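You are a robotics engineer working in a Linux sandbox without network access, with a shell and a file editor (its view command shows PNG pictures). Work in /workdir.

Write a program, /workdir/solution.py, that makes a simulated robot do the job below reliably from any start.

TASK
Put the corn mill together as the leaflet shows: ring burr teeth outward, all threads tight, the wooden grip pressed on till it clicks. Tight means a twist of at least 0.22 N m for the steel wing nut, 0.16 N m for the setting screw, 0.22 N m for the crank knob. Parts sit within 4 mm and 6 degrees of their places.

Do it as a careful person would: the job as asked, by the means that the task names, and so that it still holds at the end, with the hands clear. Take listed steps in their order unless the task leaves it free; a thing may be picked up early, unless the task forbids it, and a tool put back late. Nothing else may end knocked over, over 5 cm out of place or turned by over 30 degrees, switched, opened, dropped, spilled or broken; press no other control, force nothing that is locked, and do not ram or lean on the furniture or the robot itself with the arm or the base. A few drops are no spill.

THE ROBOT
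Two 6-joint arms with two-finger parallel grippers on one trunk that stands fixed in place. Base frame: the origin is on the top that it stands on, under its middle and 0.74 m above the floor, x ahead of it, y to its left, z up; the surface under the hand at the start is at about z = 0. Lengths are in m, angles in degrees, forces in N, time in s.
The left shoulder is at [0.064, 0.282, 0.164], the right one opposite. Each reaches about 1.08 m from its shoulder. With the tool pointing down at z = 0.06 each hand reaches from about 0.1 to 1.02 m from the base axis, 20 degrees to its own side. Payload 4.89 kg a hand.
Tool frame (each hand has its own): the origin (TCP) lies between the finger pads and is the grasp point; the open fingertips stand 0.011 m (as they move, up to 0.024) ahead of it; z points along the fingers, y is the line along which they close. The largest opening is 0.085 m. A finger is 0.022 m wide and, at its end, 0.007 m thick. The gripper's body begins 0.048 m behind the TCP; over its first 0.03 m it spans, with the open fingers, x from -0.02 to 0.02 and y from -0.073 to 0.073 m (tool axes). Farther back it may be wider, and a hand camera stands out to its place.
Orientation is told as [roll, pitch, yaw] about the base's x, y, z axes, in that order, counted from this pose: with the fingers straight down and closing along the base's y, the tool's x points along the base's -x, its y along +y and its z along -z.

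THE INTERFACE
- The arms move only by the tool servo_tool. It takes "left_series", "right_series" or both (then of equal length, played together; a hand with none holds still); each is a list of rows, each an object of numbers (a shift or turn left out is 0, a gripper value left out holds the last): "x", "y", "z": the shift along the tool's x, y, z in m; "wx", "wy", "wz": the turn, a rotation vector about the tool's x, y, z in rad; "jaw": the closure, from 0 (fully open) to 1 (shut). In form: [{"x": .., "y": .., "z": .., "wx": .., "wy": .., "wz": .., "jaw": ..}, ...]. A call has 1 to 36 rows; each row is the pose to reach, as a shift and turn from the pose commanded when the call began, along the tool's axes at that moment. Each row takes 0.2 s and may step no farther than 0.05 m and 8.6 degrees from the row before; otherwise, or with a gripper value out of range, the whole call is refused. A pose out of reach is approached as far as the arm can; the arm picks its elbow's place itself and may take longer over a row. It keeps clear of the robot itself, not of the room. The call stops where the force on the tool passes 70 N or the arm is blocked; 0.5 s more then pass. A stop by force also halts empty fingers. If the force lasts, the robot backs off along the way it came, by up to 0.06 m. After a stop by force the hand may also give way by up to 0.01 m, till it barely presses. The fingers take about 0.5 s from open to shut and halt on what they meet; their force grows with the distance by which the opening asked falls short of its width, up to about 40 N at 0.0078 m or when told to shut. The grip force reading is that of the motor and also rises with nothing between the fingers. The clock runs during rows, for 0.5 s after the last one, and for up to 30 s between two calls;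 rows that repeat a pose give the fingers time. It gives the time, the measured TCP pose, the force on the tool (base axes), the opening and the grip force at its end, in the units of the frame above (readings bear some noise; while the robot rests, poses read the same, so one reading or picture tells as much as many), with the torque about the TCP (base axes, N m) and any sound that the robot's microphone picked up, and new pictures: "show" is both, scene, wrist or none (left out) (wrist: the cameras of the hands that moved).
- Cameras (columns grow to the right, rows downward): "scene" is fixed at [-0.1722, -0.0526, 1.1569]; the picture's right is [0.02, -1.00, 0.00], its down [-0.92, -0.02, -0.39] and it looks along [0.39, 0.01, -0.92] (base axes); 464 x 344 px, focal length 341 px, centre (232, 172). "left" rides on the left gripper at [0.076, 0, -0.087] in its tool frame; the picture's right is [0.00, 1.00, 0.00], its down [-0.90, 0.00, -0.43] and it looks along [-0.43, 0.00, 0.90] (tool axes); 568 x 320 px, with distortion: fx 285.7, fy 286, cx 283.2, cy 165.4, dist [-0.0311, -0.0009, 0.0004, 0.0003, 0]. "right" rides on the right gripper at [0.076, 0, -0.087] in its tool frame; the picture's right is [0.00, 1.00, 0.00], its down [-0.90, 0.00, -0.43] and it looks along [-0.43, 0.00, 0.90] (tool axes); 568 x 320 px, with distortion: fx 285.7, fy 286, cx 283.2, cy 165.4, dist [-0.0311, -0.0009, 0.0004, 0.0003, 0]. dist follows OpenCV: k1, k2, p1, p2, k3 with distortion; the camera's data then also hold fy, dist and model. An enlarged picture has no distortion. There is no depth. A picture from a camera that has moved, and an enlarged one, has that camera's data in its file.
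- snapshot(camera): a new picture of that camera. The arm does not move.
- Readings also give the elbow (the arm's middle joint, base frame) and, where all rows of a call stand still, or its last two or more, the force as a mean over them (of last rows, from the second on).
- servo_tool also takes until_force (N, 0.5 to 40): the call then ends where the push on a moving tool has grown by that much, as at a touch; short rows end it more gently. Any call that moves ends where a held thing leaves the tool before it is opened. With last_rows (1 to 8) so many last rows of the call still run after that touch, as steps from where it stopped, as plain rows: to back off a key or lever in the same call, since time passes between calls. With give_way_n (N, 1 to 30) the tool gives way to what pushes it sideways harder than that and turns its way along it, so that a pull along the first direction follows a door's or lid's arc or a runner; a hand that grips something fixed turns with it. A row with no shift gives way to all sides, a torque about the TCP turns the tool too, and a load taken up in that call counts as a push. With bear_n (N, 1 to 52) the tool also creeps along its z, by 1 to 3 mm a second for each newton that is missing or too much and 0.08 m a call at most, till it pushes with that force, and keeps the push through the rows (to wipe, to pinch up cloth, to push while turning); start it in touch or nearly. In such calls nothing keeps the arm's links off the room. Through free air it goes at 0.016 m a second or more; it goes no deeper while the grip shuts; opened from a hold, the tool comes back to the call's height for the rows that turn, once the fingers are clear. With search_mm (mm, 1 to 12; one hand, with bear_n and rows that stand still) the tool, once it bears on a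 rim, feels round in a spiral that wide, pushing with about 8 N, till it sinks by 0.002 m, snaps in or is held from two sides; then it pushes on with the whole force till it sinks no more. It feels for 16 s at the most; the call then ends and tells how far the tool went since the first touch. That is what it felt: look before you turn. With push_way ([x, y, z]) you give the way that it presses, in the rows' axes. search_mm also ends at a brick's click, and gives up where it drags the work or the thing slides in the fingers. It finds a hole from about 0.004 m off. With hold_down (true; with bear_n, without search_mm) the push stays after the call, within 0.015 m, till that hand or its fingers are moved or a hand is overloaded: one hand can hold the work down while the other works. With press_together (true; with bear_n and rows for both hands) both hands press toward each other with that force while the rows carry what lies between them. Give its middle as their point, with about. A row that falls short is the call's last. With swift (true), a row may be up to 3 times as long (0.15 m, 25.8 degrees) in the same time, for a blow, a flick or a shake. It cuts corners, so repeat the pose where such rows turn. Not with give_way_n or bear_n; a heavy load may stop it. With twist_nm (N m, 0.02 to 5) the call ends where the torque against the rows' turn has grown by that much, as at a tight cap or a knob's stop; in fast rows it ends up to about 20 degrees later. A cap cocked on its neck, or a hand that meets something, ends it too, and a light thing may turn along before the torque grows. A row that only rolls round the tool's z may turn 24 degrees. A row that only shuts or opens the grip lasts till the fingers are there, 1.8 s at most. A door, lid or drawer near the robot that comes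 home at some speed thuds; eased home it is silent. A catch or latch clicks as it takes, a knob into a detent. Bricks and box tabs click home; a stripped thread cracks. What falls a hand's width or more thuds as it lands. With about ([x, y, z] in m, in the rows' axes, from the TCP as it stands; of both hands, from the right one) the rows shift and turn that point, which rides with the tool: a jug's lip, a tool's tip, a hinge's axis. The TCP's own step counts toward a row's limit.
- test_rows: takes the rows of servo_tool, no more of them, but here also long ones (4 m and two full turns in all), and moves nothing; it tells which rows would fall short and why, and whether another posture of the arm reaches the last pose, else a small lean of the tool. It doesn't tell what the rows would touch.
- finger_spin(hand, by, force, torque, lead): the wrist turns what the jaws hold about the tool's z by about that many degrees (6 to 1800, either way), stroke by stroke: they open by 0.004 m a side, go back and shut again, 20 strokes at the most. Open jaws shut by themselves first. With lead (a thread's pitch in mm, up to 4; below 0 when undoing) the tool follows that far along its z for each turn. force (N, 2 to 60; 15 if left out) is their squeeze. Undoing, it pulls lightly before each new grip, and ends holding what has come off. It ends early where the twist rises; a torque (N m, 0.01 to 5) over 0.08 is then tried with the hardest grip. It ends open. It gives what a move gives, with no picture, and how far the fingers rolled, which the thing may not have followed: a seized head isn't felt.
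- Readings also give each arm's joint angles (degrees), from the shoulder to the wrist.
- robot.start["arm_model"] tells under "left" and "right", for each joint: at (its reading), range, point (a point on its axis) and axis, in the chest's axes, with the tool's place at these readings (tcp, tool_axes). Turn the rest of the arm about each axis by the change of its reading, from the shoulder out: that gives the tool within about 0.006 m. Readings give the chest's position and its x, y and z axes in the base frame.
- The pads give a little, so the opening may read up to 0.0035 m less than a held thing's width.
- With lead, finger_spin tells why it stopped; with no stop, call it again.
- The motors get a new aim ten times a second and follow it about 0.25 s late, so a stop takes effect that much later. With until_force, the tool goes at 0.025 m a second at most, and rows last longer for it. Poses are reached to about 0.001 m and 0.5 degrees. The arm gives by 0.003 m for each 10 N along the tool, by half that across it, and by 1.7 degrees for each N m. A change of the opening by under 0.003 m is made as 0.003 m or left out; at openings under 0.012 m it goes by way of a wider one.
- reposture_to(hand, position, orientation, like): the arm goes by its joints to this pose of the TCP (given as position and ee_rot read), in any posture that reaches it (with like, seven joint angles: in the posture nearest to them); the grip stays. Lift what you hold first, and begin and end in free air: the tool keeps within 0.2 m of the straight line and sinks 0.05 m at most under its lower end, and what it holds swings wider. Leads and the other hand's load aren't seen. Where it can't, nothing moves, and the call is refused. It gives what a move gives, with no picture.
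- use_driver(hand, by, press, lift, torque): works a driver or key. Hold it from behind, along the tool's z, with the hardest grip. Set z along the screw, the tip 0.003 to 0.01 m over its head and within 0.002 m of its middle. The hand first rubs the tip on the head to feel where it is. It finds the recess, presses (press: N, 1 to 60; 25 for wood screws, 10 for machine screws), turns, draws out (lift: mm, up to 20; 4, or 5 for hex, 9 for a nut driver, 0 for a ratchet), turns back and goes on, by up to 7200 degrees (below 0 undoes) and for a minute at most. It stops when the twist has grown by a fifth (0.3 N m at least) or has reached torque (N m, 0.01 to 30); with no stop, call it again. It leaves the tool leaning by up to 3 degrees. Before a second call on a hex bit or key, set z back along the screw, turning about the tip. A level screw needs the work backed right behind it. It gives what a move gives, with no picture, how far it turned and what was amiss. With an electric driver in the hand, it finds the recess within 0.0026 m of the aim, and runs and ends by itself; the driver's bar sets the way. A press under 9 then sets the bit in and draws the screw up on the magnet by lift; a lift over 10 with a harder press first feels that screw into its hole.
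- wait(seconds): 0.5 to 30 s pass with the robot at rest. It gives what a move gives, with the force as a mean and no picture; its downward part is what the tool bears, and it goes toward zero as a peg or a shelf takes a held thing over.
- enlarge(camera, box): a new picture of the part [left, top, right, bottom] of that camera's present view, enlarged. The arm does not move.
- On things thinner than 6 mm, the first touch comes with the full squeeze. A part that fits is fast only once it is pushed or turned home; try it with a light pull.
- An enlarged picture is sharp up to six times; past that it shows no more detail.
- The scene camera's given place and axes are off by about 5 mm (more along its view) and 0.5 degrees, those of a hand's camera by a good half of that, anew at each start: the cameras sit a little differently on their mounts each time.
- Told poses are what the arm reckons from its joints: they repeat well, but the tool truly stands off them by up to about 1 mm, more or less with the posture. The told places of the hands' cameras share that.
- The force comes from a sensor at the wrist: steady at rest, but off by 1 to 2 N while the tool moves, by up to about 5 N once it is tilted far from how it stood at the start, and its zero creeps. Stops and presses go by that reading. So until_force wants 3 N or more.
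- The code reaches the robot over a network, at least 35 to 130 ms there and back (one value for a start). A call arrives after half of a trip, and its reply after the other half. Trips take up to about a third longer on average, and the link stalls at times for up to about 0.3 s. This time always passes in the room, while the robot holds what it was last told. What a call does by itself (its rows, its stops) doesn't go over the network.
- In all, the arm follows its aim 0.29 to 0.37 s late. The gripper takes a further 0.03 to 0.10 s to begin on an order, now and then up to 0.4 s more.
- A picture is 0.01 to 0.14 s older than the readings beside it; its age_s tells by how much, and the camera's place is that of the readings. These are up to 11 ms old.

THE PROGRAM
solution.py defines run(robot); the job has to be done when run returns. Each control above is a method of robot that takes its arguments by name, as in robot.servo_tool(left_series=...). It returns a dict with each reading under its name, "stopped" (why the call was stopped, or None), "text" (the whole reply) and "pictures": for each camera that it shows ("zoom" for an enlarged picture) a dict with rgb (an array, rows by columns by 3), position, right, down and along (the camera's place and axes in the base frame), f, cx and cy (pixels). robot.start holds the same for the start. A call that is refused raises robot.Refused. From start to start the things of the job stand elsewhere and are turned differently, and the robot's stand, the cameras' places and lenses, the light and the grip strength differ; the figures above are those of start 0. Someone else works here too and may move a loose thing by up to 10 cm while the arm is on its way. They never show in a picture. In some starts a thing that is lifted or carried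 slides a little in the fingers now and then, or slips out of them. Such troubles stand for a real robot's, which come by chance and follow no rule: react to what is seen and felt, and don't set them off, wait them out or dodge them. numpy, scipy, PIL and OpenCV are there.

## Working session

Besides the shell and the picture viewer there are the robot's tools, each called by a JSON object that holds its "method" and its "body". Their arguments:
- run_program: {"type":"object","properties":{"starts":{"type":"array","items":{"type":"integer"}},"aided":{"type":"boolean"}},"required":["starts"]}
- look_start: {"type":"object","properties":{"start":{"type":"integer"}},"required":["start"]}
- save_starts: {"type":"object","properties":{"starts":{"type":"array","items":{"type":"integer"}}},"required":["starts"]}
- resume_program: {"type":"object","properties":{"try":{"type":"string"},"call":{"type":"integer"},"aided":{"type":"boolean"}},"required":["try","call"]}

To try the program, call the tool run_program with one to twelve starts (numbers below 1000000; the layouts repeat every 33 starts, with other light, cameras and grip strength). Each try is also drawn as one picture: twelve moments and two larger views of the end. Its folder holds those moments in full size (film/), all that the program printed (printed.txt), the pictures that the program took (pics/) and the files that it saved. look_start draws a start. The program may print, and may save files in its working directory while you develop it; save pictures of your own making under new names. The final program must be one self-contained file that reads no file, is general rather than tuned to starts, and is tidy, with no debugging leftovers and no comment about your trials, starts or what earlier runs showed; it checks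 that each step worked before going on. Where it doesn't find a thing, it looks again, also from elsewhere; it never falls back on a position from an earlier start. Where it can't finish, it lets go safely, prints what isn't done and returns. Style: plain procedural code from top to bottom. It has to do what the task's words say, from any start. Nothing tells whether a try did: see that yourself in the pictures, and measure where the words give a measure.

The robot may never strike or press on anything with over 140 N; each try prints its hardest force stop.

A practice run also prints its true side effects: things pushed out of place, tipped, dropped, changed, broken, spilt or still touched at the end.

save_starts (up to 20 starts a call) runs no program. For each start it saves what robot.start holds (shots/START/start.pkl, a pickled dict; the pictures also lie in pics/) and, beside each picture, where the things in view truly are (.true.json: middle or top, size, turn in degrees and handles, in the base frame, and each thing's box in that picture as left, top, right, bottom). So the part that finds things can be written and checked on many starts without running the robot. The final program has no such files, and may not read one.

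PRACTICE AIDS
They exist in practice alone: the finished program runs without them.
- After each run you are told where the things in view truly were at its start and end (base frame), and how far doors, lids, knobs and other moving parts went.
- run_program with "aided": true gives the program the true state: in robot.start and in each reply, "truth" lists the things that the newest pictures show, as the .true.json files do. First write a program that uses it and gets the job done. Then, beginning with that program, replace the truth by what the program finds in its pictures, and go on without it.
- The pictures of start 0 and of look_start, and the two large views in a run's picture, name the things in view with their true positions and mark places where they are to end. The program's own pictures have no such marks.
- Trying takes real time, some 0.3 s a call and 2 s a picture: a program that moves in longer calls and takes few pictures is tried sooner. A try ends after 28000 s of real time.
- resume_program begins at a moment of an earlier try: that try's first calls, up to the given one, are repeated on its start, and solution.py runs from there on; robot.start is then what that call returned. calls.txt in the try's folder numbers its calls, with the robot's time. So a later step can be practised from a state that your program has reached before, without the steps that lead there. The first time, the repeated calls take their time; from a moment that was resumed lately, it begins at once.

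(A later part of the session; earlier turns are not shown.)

```bash
cd /workdir; wc -l dev/s*.py
```

```text
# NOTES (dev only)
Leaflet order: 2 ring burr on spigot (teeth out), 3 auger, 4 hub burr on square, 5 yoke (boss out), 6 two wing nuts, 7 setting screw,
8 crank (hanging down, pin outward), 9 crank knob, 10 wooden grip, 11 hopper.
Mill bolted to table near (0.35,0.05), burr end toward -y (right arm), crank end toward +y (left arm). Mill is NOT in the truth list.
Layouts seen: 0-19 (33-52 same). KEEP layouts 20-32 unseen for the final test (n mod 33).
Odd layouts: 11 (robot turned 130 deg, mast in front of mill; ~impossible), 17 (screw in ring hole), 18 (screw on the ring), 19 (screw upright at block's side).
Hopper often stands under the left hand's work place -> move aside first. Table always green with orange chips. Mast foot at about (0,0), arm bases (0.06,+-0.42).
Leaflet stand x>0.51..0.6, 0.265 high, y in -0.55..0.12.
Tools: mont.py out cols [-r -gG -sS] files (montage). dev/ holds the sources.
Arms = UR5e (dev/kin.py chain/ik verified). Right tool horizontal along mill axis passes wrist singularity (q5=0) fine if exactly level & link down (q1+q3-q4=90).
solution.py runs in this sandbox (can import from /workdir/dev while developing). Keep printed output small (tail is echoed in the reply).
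A row that falls short (self-collision/reach) gives NO 'stopped'; commanded pose = where it got. Resync aim from readings. Poses reached with ~0.4mm/0.15deg noise per move. Elbow >157 deg is limited.
    86 dev/s0_head.py
   108 dev/s1_shapes.py
   194 dev/s2_fit.py
   451 dev/s3_arm.py
   237 dev/s4_find.py
   163 dev/s5_look.py
   371 dev/s6_hand.py
   607 dev/s7_steps.py
    12 dev/show.py
  2229 total
```

```bash
cd /workdir; cat dev/s7_steps.py
```

```text
# ---------------------------------------------------------------- watching the work at the mill

def seating(carrier, pose, clear, mouth, home, slack=3.5):
    """A part's place on its carrier, and four heights (mm) over it.

    At clear the part is free of the mill, at mouth it meets its carrier, below home it is on.
    Within slack its step is done; the hub burr and the yoke are drawn home later, by the threads.
    """
    return {"carrier": carrier, "pose": pose, "clear": clear * MM, "mouth": mouth * MM, "home": home * MM,
            "slack": slack * MM}


# in the leaflet's order
SEATS = {
    "ring": seating("mill", shift(x=-0.5 * MM), 90, 9.4, 7.5),
    "auger": seating("mill", shift(z=-89.4 * MM), 190, 164.4, 66),
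    "hub": seating("auger", shift(z=100 * MM), 90, 21, 9, 9),
    "yoke": seating("mill", shift(z=50.4 * MM), 60, 25.6, 9, 9),
    "nut 1": seating("mill", STUDS[0] @ shift(z=58.2 * MM), 55, 17.8, 9),
    "nut 2": seating("mill", STUDS[1] @ shift(z=58.2 * MM), 55, 17.8, 9),
    "screw": seating("yoke", shift(z=19 * MM), 63, 27.8, 12.2),
    "crank": seating("auger", shift(z=-35.7 * MM) @ turn(X, 180), 65, 30, 4),
    "knob": seating("auger", shift(z=-49 * MM) @ turn(X, 180), 50, 16.6, 11),
    "grip": seating("crank", CRANK_PIN @ shift(z=13.5 * MM), 75, 44.5, 20, 6),
    "hopper": seating("mill", THROAT @ shift(z=34 * MM), 55, 18, 4),
}
# how far a part that is on may have moved: mm along and degrees about its x, y and z
PLAY = {"ring": [2, 2, 3, 4, 4, 0], "auger": [0.7, 0.7, 0.7, 0.1, 0.1, 5], "hub": [2, 2, 3, 3, 3, 0],
        "yoke": [1, 1, 2, 2, 3, 1], "nut": [1, 1, 3, 2, 2, 15], "screw": [1, 1, 3, 3, 3, 15],
        "crank": [1, 1, 3, 2, 3, 8], "knob": [1, 1, 3, 3, 3, 15], "grip": [2, 3, 4, 2, 2, 0],
        "hopper": [2, 2, 3, 4, 4, 0]}
SOCKET = [box(-9, 9, -9, 9, 0, 0, hollow=True)]


def on_mill(pose):
    return state["things"]["mill"] @ pose


def in_mill(pose):
    return inverse(state["things"]["mill"]) @ pose


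def seat_of(name):
    """Where a part belongs, as its carrier stands now, set square to the mill."""
    seat = in_mill(state["things"][SEATS[name]["carrier"]] @ SEATS[name]["pose"])
    return on_mill(frame(seat[:3, 3], np.round(seat[:3, 2]), seat[:3, 0]))


def loads():
    return [(shape_of(state["held"][hand][0]), load_pose(hand)) for hand in HANDS if state["held"][hand]]


def showing(name, pose):
    """The points of a part at pose that lie outside the mill's body."""
    points = apply(pose, outline_of(name, 5 * MM))
    body = [tube(-122.6, 9.4, 26)]
    return spread_out(points[distance_to(points, body, state["things"]["mill"]) > 0], 60)


def watch(hand, points, coming=(), liking=Z):
    """Puts the hand's camera where it sees points well, clear of the other hand's coming poses."""
    coming = [*coming, aim(other(hand))]
    taken = np.vstack([all_balls(other(hand), min(postures(other(hand), pose), default=joints(other(hand)),
                                                  key=lambda angles: effort_to(other(hand), angles)), 0.06)
                       for pose in coming])
    screens = placed(["mill", "leaflet"]) + [(finger_shape(0.035), coming[0])]
    other_way = unit((coming[0] @ CAMERA)[:3, 3] - points.mean(0))
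    options = viewpoints(hand, points, screens, (0.24, 0.3, 0.36), (15, 35, 55, 70))
    options.sort(key=lambda option: -option[0] - option[1] @ liking - length(np.cross(option[1], other_way)))
    if opening_of(hand) < 0.08:
        set_jaws(hand, WIDE_OPEN)
    for _, _, angles in options:
        if (ball_gaps(all_balls(hand, angles, WIDE_OPEN), taken) > 0.04
                and clearance(hand, angles, WIDE_OPEN)[0] > 0.02):
            return travel(hand, angles)
    raise Trouble(f"the {hand} hand has no place to watch from")


def mill_view(hand, target, radius):
    """A picture whose camera's place is set right by the mill that it shows."""
    view, mill = picture(hand, target, radius), state["things"]["mill"]
    seen, share = fit([view], SHAPES["mill"], mill, [1, 1, 1, 0.1, 0.1, 0.1], placed(state["fitted"]) + loads(), 2.5)
    log('  anchor', hand, mm(inverse(mill) @ seen), round(share, 2))
    if share > 0.4:
        view["told"] = mill @ inverse(seen) @ view["told"]
    return view


def both_views(points):
    target = (points.min(0) + points.max(0)) / 2
    return [mill_view(hand, target, np.clip(length(points - target).max() + 0.02, 0.045, 0.08)) for hand in HANDS]


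def see_load(hand, views, enough):
    """Fits what the hand holds to new pictures; unless enough of its edges show, also tries how it may have slid."""
    name, in_hand = state["held"][hand]
    axes = in_hand[:3, :3] ** 2
    play = np.r_[[3, 1.5, 3] @ axes, [3, 8, 3] @ axes]
    play[5] *= PERIOD[kind_of(name)] > 90
    slides = [np.eye(4), shift(z=6 * MM), shift(x=6 * MM), shift(x=-6 * MM), turn(Y, 10), turn(Y, -10)]
    slides += [turn(X, angle) for angle in (6, -6, 12, -12) if name == "hopper"]
    starts = [tool_pose(hand) @ slide @ in_hand for slide in slides]
    pose, share = fit(views, shape_of(name), starts[0], play, others_than(name), 4.0)
    if share < enough:
        pose, share = best_fit(views, shape_of(name), starts, play, others_than(name), 4.0)
    log('load', name, mm(inverse(in_hand) @ inverse(tool_pose(hand)) @ pose), round(share, 2), 'at', mm(in_mill(pose)))
    if share < 0.4:
        raise Trouble(f"the {name} is not seen in the fingers")
    state["held"][hand] = (name, inverse(tool_pose(hand)) @ pose)


def see_part(name, views, changes=(), play=None):
    """Fits a part on the mill to new pictures, also trying these changes; tells whether it is there."""
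    starts = [state["things"][name] @ change for change in (np.eye(4), *changes)]
    pose, share = best_fit(views, shape_of(name), starts, play or PLAY[kind_of(name)], others_than(name) + loads())
    log('see', name, mm(in_mill(pose)), round(share, 2))
    if share > 0.45:
        state["things"][name] = pose
    return share > 0.45


def other_turns(name):
    """The turns about its axis by which a part on the mill may differ from how it was last seen."""
    period = PERIOD[kind_of(name)]
    angles = {"crank": range(-48, 49, 4), "yoke": ()}.get(name, range(20, period, 20))
    return [turn(Z, wrap(angle, period)) for angle in angles]


def near_seat(name, pose):
    """How high a part at pose stands over its seat, if it is in line with that."""
    offset = inverse(seat_of(name)) @ pose
    return offset[2, 3] if length(offset[:2, 3]) < 0.015 else np.inf


def sits(name):
    """Whether a part, as it was last seen, is down in its seat and square to it."""
    pose = state["things"][name]
    lean = np.degrees(np.arccos(min(1, pose[:3, 2] @ seat_of(name)[:3, 2])))
    log('sits', name, mm(inverse(seat_of(name)) @ pose), round(lean, 1))
    return near_seat(name, pose) < SEATS[name]["slack"] and lean < 6


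# ---------------------------------------------------------------- putting parts on

def posture_for(name, poses, opening=0.05):
    """A posture from which the arm that fits this part passes through poses with room, the mill apart; or None."""
    hand, ignore = hand_for(name), (*HANDS, "mill", name, *state["fitted"])
    for start in sorted(postures(hand, poses[0]), key=lambda angles: effort_to(hand, angles)):
        path = [start]
        for pose in poses[1:]:
            path += [angles for angles in postures(hand, pose) if np.abs(angles - path[-1]).max() < 60]
        if len(path) == len(poses) and clearance(hand, path, opening, None, ignore).min() > 6 * MM:
            return start


def works_at(name, poses, opening=0.05):
    return posture_for(name, poses, opening) is not None


def heights_for(name):
    return np.linspace(SEATS[name]["clear"], SEATS[name]["home"] - 0.01, 7)


def tool_for(name, in_hand, seat, height):
    """The tool's pose that has a part this high over seat; with a nearly straight wrist it is kept quite level."""
    def exact(height):
        return seat @ shift(z=height) @ inverse(in_hand)

    straight = any(abs(angles[5]) < 15 for each in (0, 0.09) for angles in postures(hand_for(name), exact(each)))
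    if abs(exact(0)[2, 2]) < (0.15 if straight else 0.02):
        return levelled(exact(height), apply(seat, height * Z))
    return exact(height)


def best_turn(name, in_hand, heights, first=0.0):
    """The turn about its seat that leaves the arm room for a part held so, with the hand uppermost."""
    liking = Z + 0.02 * X - 0.05 * side_of(hand_for(name)) * Y
    options = []
    for angle in first + np.arange(0, 360, {"auger": 90, "hub": 90, "yoke": 180, "crank": 90}.get(name, 15)):
        seat = seat_of(name) @ turn(Z, angle)
        tools = [tool_for(name, in_hand, seat, height) for height in heights]
        between_studs, down_or_away = abs(tools[0][2, 1]) > 0.99, seat[2, 0] > seat[0, 0]
        if {"ring": between_studs, "crank": down_or_away}.get(name, True):
            askew = gap(tools[0] @ in_hand, seat)[1]
            options.append((0.01 * askew - apply(tools[0], (0.04, 0, -0.2)) @ liking, angle, tools))
    for _, angle, tools in sorted(options):
        cramped = kind_of(name) in THREADS and room_around(hand_at(tools[-1], 0.04)[None], [name]) < 0
        if not cramped and works_at(name, tools):
            return turn(Z, angle)


def line_up(hand):
    """Brings the load in line with its seat, clear of the mill and turned as it will go on."""
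    name, in_hand = state["held"][hand]
    state["turn"] = best_turn(name, in_hand, heights_for(name))
    if state["turn"] is None:
        raise Trouble(f"the arm has no room with the {name} as it is held")
    poses = [over_seat(hand, height) for height in heights_for(name)]
    go_to(hand, poses[0], like=posture_for(name, poses))


def over_seat(hand, height, aside=np.eye(4)):
    """The tool's pose that has its load this high over its seat."""
    name, in_hand = state["held"][hand]
    return tool_for(name, in_hand, seat_of(name) @ aside @ state["turn"], height)


def height_of(hand):
    return (inverse(seat_of(state["held"][hand][0])) @ load_pose(hand))[2, 3]


def find_socket(hand):
    """Sees how the square socket in the face of the hub burr is turned."""
    pose = load_pose(hand)
    views = [picture(other(hand), pose[:3, 3], 0.03)]
    square, share = best_fit(views, SOCKET, [pose @ turn(Z, angle) for angle in range(0, 90, 15)],
                             [1, 1, 0.1, 0, 0, 10], reach=2.0)
    log('socket', mm(inverse(pose) @ square), round(share, 2))
    if share < 0.45:
        raise Trouble("the socket of the hub burr is not to be seen")
    state["held"][hand] = ("hub", state["held"][hand][1] @ turn(Z, heading((inverse(pose) @ square)[:3, 0])))


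def offer(name, hand):
    """Brings the part just before its carrier, and sees exactly how the two stand."""
    carrier, mouth = SEATS[name]["carrier"], SEATS[name]["mouth"]
    line_up(hand)
    points = showing(name, over_seat(hand, mouth) @ state["held"][hand][1])
    watch(other(hand), points, [over_seat(hand, height) for height in (mouth, SEATS[name]["home"] - 0.01)],
          0.5 * Z - (1.5 if name == "hub" else 0.3) * seat_of(name)[:3, 2])
    see_load(hand, both_views(showing(name, load_pose(hand))), 0.9)
    if name == "hub":
        find_socket(hand)
    if name == "hub" or not works_at(name, [over_seat(hand, height) for height in heights_for(name)]):
        line_up(hand)
    for _ in range(3):
        before = over_seat(hand, mouth + 5 * MM)
        settle(hand, before, -seat_of(name)[:3, 2])
        views = both_views(points)
        if name in ("screw", "crank", "grip") and not see_part(carrier, views):
            raise Trouble(f"the {carrier} is not where it was")
        see_load(hand, views, 0.55)
        if gap(before, over_seat(hand, mouth + 5 * MM))[0] < 1.5 * MM:
            return


def insert(hand, home, deepest=-3 * MM, force=7):
    """Pushes the load down its seat till it stops below home; where it sticks, tries a little aside."""
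    spiral = [(0, 0)] + [(ring, 30 * ring + angle) for ring in (1, 2, 3) for angle in range(0, 360, 60)]
    lowest, middle, aside, tried = np.inf, np.eye(4), np.eye(4), 0
    while tried < len(spiral):
        entered = lowest < SEATS[state["held"][hand][0]]["mouth"] - 6 * MM
        probe(hand, over_seat(hand, deepest, aside), force + entered * min(tried, 9), 0.01)
        height = height_of(hand)
        log('push', mm(inverse(seat_of(state['held'][hand][0])) @ load_pose(hand)), np.round(reading(hand, 'force') @ seat_of(state['held'][hand][0])[:3, :3], 1))
        if height < home:
            return
        if height < lowest - 1.5 * MM:
            lowest, middle, tried = height, aside, 0
        ring, angle = spiral[tried]
        aside, tried = middle @ shift(*apply(turn(Z, angle), ring * 0.7 * MM * X)), tried + 1
        probe(hand, over_seat(hand, height + 2 * MM, aside), 2 * force)
    raise Trouble(f"the {state['held'][hand][0]} does not go on")


def leave(hand, spare=14 * MM, back=0.04):
    """Lets go of the load on the mill and draws the hand back."""
    state["fitted"].add(state["held"][hand][0])
    let_go(hand, spare)
    glide(hand, aim(hand) @ shift(z=-back))


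def lower_crank(crank, slack):
    """Swings the left hand round the mill's axis till the crank hangs plumb, as far as the arm has room."""
    def swung(pose, angle):
        return on_mill(turn(Z, angle) @ in_mill(pose))

    off = heading(in_mill(crank)[:3, 0])
    angles = list(takewhile(lambda angle: works_at(state["held"]["left"][0], [swung(aim("left"), angle)]),
                            np.linspace(0, -off, int(abs(off) / 2) + 2)))
    log('lower', off, angles[-1:])
    if abs(off) > slack and angles:
        follow("left", [swung(aim("left"), angle) for angle in angles], until_force=20)
        for name in {"auger", "hub", "crank"} & set(state["things"]):
            state["things"][name] = swung(state["things"][name], angles[-1])


def fetch(name, hand):
    """Takes a part by a hold that will do to put it on; where there is none, first moves or rights the part."""
    def suits(hold):
        return best_turn(name, inverse(hold["pose"]), heights_for(name)) is not None

    kind = kind_of(name)
    for _ in range(8):
        if name not in state["things"]:
            look_for(name)
        clear_way(name)
        if name not in state["things"]:
            continue
        if not any(map(suits, HOLDS[kind])):
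            raise Trouble(f"the arm has no room to put the {name} on")
        holds = all_round(name, HOLDS[kind])
        if kind in THREADS:
            holds += [hold for hold in spare_holds(name) if hold["pose"][2, 2] < 0.49]
        way = way_to_take(name, hand, holds, suits)
        if way and take(name, hand, way):
            return
        if not way and not move_aside(name):
            break
    raise Trouble(f"the {name} can't be picked up")


def put_on(name):
    """Takes a part from the table and sticks it on its carrier."""
    hand, home = hand_for(name), SEATS[name]["home"]
    fetch(name, hand)
    offer(name, hand)
    state["clicked"] = False
    if name == "auger":
        insert(hand, home, home - 4 * MM, 10)
        probe(hand, shift(z=-3 * MM) @ aim(hand), 4)
    else:
        insert(hand, home, force=4 if name == "ring" else 7)
    if name == "crank":
        lower_crank(load_pose(hand), 25)
    if name == "grip":
        lower_crank(state["things"]["crank"], 2)
    leave(hand, back=0.08 if name == "auger" else 0.04)


# ---------------------------------------------------------------- bringing parts home

def press_ring():
    """Pushes the ring burr against the flange with a fingertip on either side."""
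    seat = seat_of("ring")
    presses = [seat @ frame((0, 0, 0), hold["pose"][:3, 2], hold["pose"][:3, 0]) @ shift(z=-fingertip(0.065))
               for hold in turned(HOLDS["ring"], [90])]
    go_to("right", *[shift(*0.045 * seat[:3, 2]) @ press for press in presses])
    before = aim("right")
    set_jaws("right", 0.065)
    probe("right", shift(*-0.04 * seat[:3, 2]) @ before, 6, 0.008)
    glide("right", shift(*0.045 * seat[:3, 2]) @ before)
    state["things"]["ring"] = seat


def push_auger():
    """Takes the auger, which lies half in the barrel, by its square and pushes it through the bearing."""
    def square_hold(roll):
        for hold in tilted([grasp(13.6, (0, 0, 102), -Z, X, 18)], SLANTS):
            state["turn"] = best_turn("auger", inverse(hold["pose"]), np.linspace(0.1, 0, 6), roll)
            if state["turn"] is not None:
                return hold, seat_of("auger") @ state["turn"]
        raise Trouble("the arm has no room to push the auger in")

    hold, seat = square_hold(0)
    set_jaws("right", 0.05)
    go_to("right", seat @ shift(z=0.1) @ hold["pose"])
    views = both_views(showing("auger", state["things"]["auger"]))
    if not see_part("auger", views, other_turns("auger"), [3, 2, 3, 3, 5, 12]):
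        raise Trouble("the auger is not in the barrel")
    hold, seat = square_hold(wrap(heading(in_mill(state["things"]["auger"])[:3, 0]), 90))
    goal = seat @ shift(*apply(inverse(seat) @ state["things"]["auger"], 0.11 * Z) - 0.11 * Z)
    set_jaws("right", hold["opening"])
    go_to("right", goal @ shift(z=0.03) @ hold["pose"])
    glide("right", goal @ hold["pose"], 5)
    set_jaws("right", 0)
    forget("auger", state["things"]["auger"])
    state["held"]["right"] = ("auger", inverse(hold["pose"]))
    glide("right", over_seat("right", height_of("right")), 15)
    insert("right", 1.5 * MM, force=12)
    leave("right", 0.03, 0.08)


def press_grip():
    """Pushes on the end of the wooden grip with the shut fingertips till it clicks."""
    seat = frame(seat_of("grip")[:3, 3], seat_of("grip")[:3, 2], Z)
    presses = [seat @ frame((0, 0, 0), apply(turn(Y, slope), -Z), X) @ shift(x=-11 * MM, z=-fingertip(0))
               for slope in (35, 50, 65)]
    set_jaws("left", 0)
    go_to("left", *[shift(*0.105 * seat[:3, 2]) @ press for press in presses
                    if works_at("grip", [shift(*0.07 * seat[:3, 2]) @ press], 0)])
    before = aim("left")
    for force, speed in ((25, 0.008), (40, 0.008), (40, 0.016)):
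        probe("left", shift(*-0.06 * seat[:3, 2]) @ before, force, speed)
        log('press', mm(inverse(before) @ tool_pose('left')), reading('left', 'force'), state["clicked"])
        if state["clicked"]:
            break
    probe("left", before, 40)
    state["things"]["grip"] = seat
    if not state["clicked"]:
        raise Trouble("the grip has not clicked")


# the twist (N m) that each thread needs, and the hold by which it is turned
THREADS = {"nut": (0.22, grasp(14, (0, 0, 3.5), -Z, X, 34)), "screw": (0.16, grasp(16, (0, 0, 3.7), -Z, X, 38)),
           "knob": (0.22, grasp(32.5, (3.1, 0, 5), -Z, Y, 26))}


def turning_room(name):
    """How the hand turns a part: its axis, how far (degrees) that slants, and the roll at mid stroke.

    The axis slants from the thread's no more than the arm needs for room and to keep its wrist bent.
    """
    hand, seat, hold = hand_for(name), seat_of(name), THREADS[kind_of(name)][1]
    upright = frame(seat[:3, 3], seat[:3, 2], Z) @ turn(Z, -heading(hold["pose"][:3, 0]))
    for slant, way, middle in product((0, 1, 2, 3, 6, 9, 12, 15, 18, 22, 26), (1, -1), (0, 25, -25, 50, -50)):
        axis = turned_about(upright, apply(seat, 10 * MM * Z), Z, way * slant) @ shift(z=0.2 * slant * MM)
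        rolls = middle + np.linspace(-0.55, 0.55, 9) * PERIOD[kind_of(name)]
        poses = [axis @ turn(Z, -roll) @ hold["pose"] for roll in rolls]
        if (works_at(name, [poses[4] @ shift(z=-0.035), poses[2], *poses], hold["opening"])
                and abs(hanging_posture(hand, poses[4])[5]) > 2.8):
            return axis, slant, middle
    raise Trouble(f"the arm has no room to turn the {name}")


def twist_on(hand, axis):
    """The mean of a few readings of the torque that the hand bears about the axis."""
    twists = []
    for _ in range(3):
        if length(reading(hand, "force")) > 30:
            raise Trouble("the fingers are jammed on the thread")
        call("wait", seconds=0.5)
        lever = tool_pose(hand)[:3, 3] - axis[:3, 3]
        twists.append((reading(hand, "moment") + np.cross(lever, reading(hand, "force"))) @ axis[:3, 2])
    log('    twists', np.round(twists, 2), reading(hand, "force"))
    return np.mean(twists)


def turn_tight(name):
    """Turns a part down its thread, stroke by stroke, till the twist is well over what it needs."""
    hand, period, (twist, hold) = hand_for(name), PERIOD[kind_of(name)], THREADS[kind_of(name)]
    axis, slant, middle = turning_room(name)
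    seat, first, last, free = seat_of(name), middle - period / 2, middle + period / 2, 0.4 * slant * MM
    log('turning', name, slant, middle)

    def at(roll, lift=0.0):
        return axis @ shift(z=lift) @ turn(Z, -roll) @ hold["pose"]

    def arc(start, end, lift):
        return [at(roll, lift) for roll in np.linspace(start, end, int(abs(end - start) / (8 if name == "knob" else 15)) + 2)]

    def stroke(roll):
        """Turns on from roll, in small steps once the twist rises; gives the roll reached and whether that is tight."""
        while roll < last and servo(hand, arc(roll, last, -1.5 * MM), twist_nm=1.5 * twist)["short"]:
            stop = -heading((inverse(axis) @ aim(hand) @ inverse(hold["pose"]))[:3, 0])
            for roll in np.arange(stop + 3, last + 9, 3):
                servo(hand, [at(roll, -MM)])
                felt = twist_on(hand, seat) - unloaded
                log('twist', round(roll), round(felt, 2), opening_of(hand))
                if felt > 1.5 * twist:
                    return roll, True
                if felt < 0.6 * twist and roll > stop + 8:
                    break
        log('stroke', opening_of(hand), reading(hand, "force"), reading(hand, "moment"))
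        return max(roll, last), False

    set_jaws(hand, hold["opening"])
    if name != "knob":
        watch(other(hand), showing(name, axis), [at(middle), at(middle, 0.035), *arc(first, last, 0)])
    go_to(hand, at(middle, 0.035))
    glide(hand, at(middle, free), 6)
    start = middle + wrap(-middle - heading((inverse(axis) @ state["things"][name])[:3, 0]), period)
    servo(hand, arc(middle, start, free) + [at(start)])
    unloaded = twist_on(hand, seat)
    for roll in [start] + [first] * (3600 // period):
        set_jaws(hand, 0)
        if opening_of(hand) < 2 * MM:
            raise Trouble(f"the {name} is not between the fingers")
        roll, tight = stroke(roll)
        if tight:
            servo(hand, [aim(hand)] * 2 + arc(roll, middle, free), [hold["opening"]])
            glide(hand, at(middle, 0.035))
            state["things"][name] = frame(seat[:3, 3], seat[:3, 2], (axis @ turn(Z, -roll))[:3, 0])
            return
        servo(hand, [at(roll, free)] * 2 + arc(roll, first, free) + [at(first)], [hold["opening"]])
    raise Trouble(f"the {name} does not get tight")


def tighten_knob():
    """Turns the crank knob tight while the right hand keeps the auger from turning, by the hub burr's boss."""
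    hold = grasp(30, (-4, 0, 20.8), apply(turn(Y, -15), -X), Z, 16)
    seat = frame(seat_of("hub")[:3, 3], seat_of("hub")[:3, 2], Z)
    set_jaws("right", hold["opening"])
    go_to("right", *[seat @ each["pose"] @ shift(z=-0.06) for each in either_way([hold])])
    above = aim("right")
    settle("right", above @ shift(z=0.01))
    glide("right", above @ shift(z=0.06), 6)
    set_jaws("right", 0)
    log('boss', opening_of('right'), reading('right', 'force'))
    if abs(opening_of("right") - hold["width"]) > 3 * MM:
        raise Trouble("the hub burr is not between the fingers")
    turn_tight("knob")
    set_jaws("right", hold["opening"])
    glide("right", above)
    watch("right", showing("crank", state["things"]["crank"]), liking=0.3 * Z + Y)


def bring_home(name):
    if name == "ring":
        press_ring()
    elif name == "auger":
        push_auger()
    elif name == "grip":
        press_grip()
    elif kind_of(name) in THREADS:
        if not is_seen(name):
            raise Trouble(f"the {name} has not stayed on")
        if name == "knob":
            tighten_knob()
        else:
            turn_tight(name)


# ---------------------------------------------------------------- the job

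def is_seen(name):
    """Fits a part on the mill to pictures from where the hands are; tells whether it is there."""
    slides = [shift(z=slide * MM) for slide in (-6, 6, 12)]
    return see_part(name, both_views(showing(name, state["things"][name])), other_turns(name) + slides)


def look_again(name):
    """Brings both cameras to a part on the mill and fits it anew; tells whether it is there."""
    pose = state["things"][name]
    for hand in (hand_for(name), other(hand_for(name))):
        watch(hand, showing(name, pose), liking=0.5 * Z + pose[:3, 2])
    return is_seen(name)


def is_on(name):
    """Whether a part that was last on its carrier is still there."""
    pose = state["things"].get(name, state["last seen"].get(name))
    if pose is None or near_seat(name, pose) > SEATS[name]["mouth"]:
        return False
    state["things"][name] = pose
    state["fitted"].add(name)
    if not look_again(name):
        forget(name, pose)
    return name in state["fitted"]


def free_hands():
    """After a mishap: leaves on the mill what is on, puts other loads on the table, and draws the hands back."""
    for hand in HANDS:
        state["aims"][hand] = tool_pose(hand)
        if not state["held"][hand]:
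            if clearance(hand, joints(hand), opening_of(hand), ignore=HANDS)[0] < 0.01:
                set_jaws(hand, opening_of(hand) + 16 * MM)
                probe(hand, aim(hand) @ shift(z=-0.04), 20)
            continue
        name = state["held"][hand][0]
        height = near_seat(name, load_pose(hand)) if SEATS[name]["carrier"] in ("mill", *state["fitted"]) else np.inf
        if height < SEATS[name]["home"] + 5 * MM * (name == "auger"):
            leave(hand)
            continue
        if height < SEATS[name]["clear"]:
            probe(hand, shift(*(SEATS[name]["clear"] - height) * seat_of(name)[:3, 2]) @ aim(hand), 25)
        park(other(hand))
        put_aside(hand, best_way_up(name, inverse(state["held"][hand][1]), opening_of(hand))[0])
        forget(name, state["things"][name])


def fit_part(name):
    """Puts a part on, brings it home and sees that it sits; after a mishap, tries again from where things are."""
    troubles = []
    while len(troubles) < 10:
        try:
            if troubles:
                free_hands()
            if name in loose_parts() and troubles[1:] and troubles[-1] == troubles[-2]:
                move_aside(name)
            if not is_on(name):
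                if name == "grip" and not look_again("crank"):
                    raise Trouble("the crank is not to be seen")
                put_on(name)
            bring_home(name)
            if not (is_seen(name) and sits(name) or look_again(name) and sits(name)):
                raise Trouble(f"the {name} does not sit in its place")
            log('DONE', name)
            return
        except Trouble as trouble:
            log('TROUBLE', trouble)
            troubles.append(str(trouble))
            print(f"{name}, attempt {len(troubles)}: {trouble}")
    raise Trouble(f"the {name} could not be fitted")


def run(robot):
    begin(robot)
    to_do = list(SEATS)
    try:
        survey()
        log_things()
        while to_do:
            fit_part(to_do[0])
            to_do.pop(0)
    except Trouble as trouble:
        log('TROUBLE', trouble)
        print(f"Stopped, as {trouble}. Not done: {', '.join(to_do)}.")
    with suppress(Trouble):
        free_hands()
    for hand in HANDS:
        with suppress(Trouble):
            if state["held"][hand]:
                set_down(hand, aim(hand)[2, 3])
            park(hand)
```

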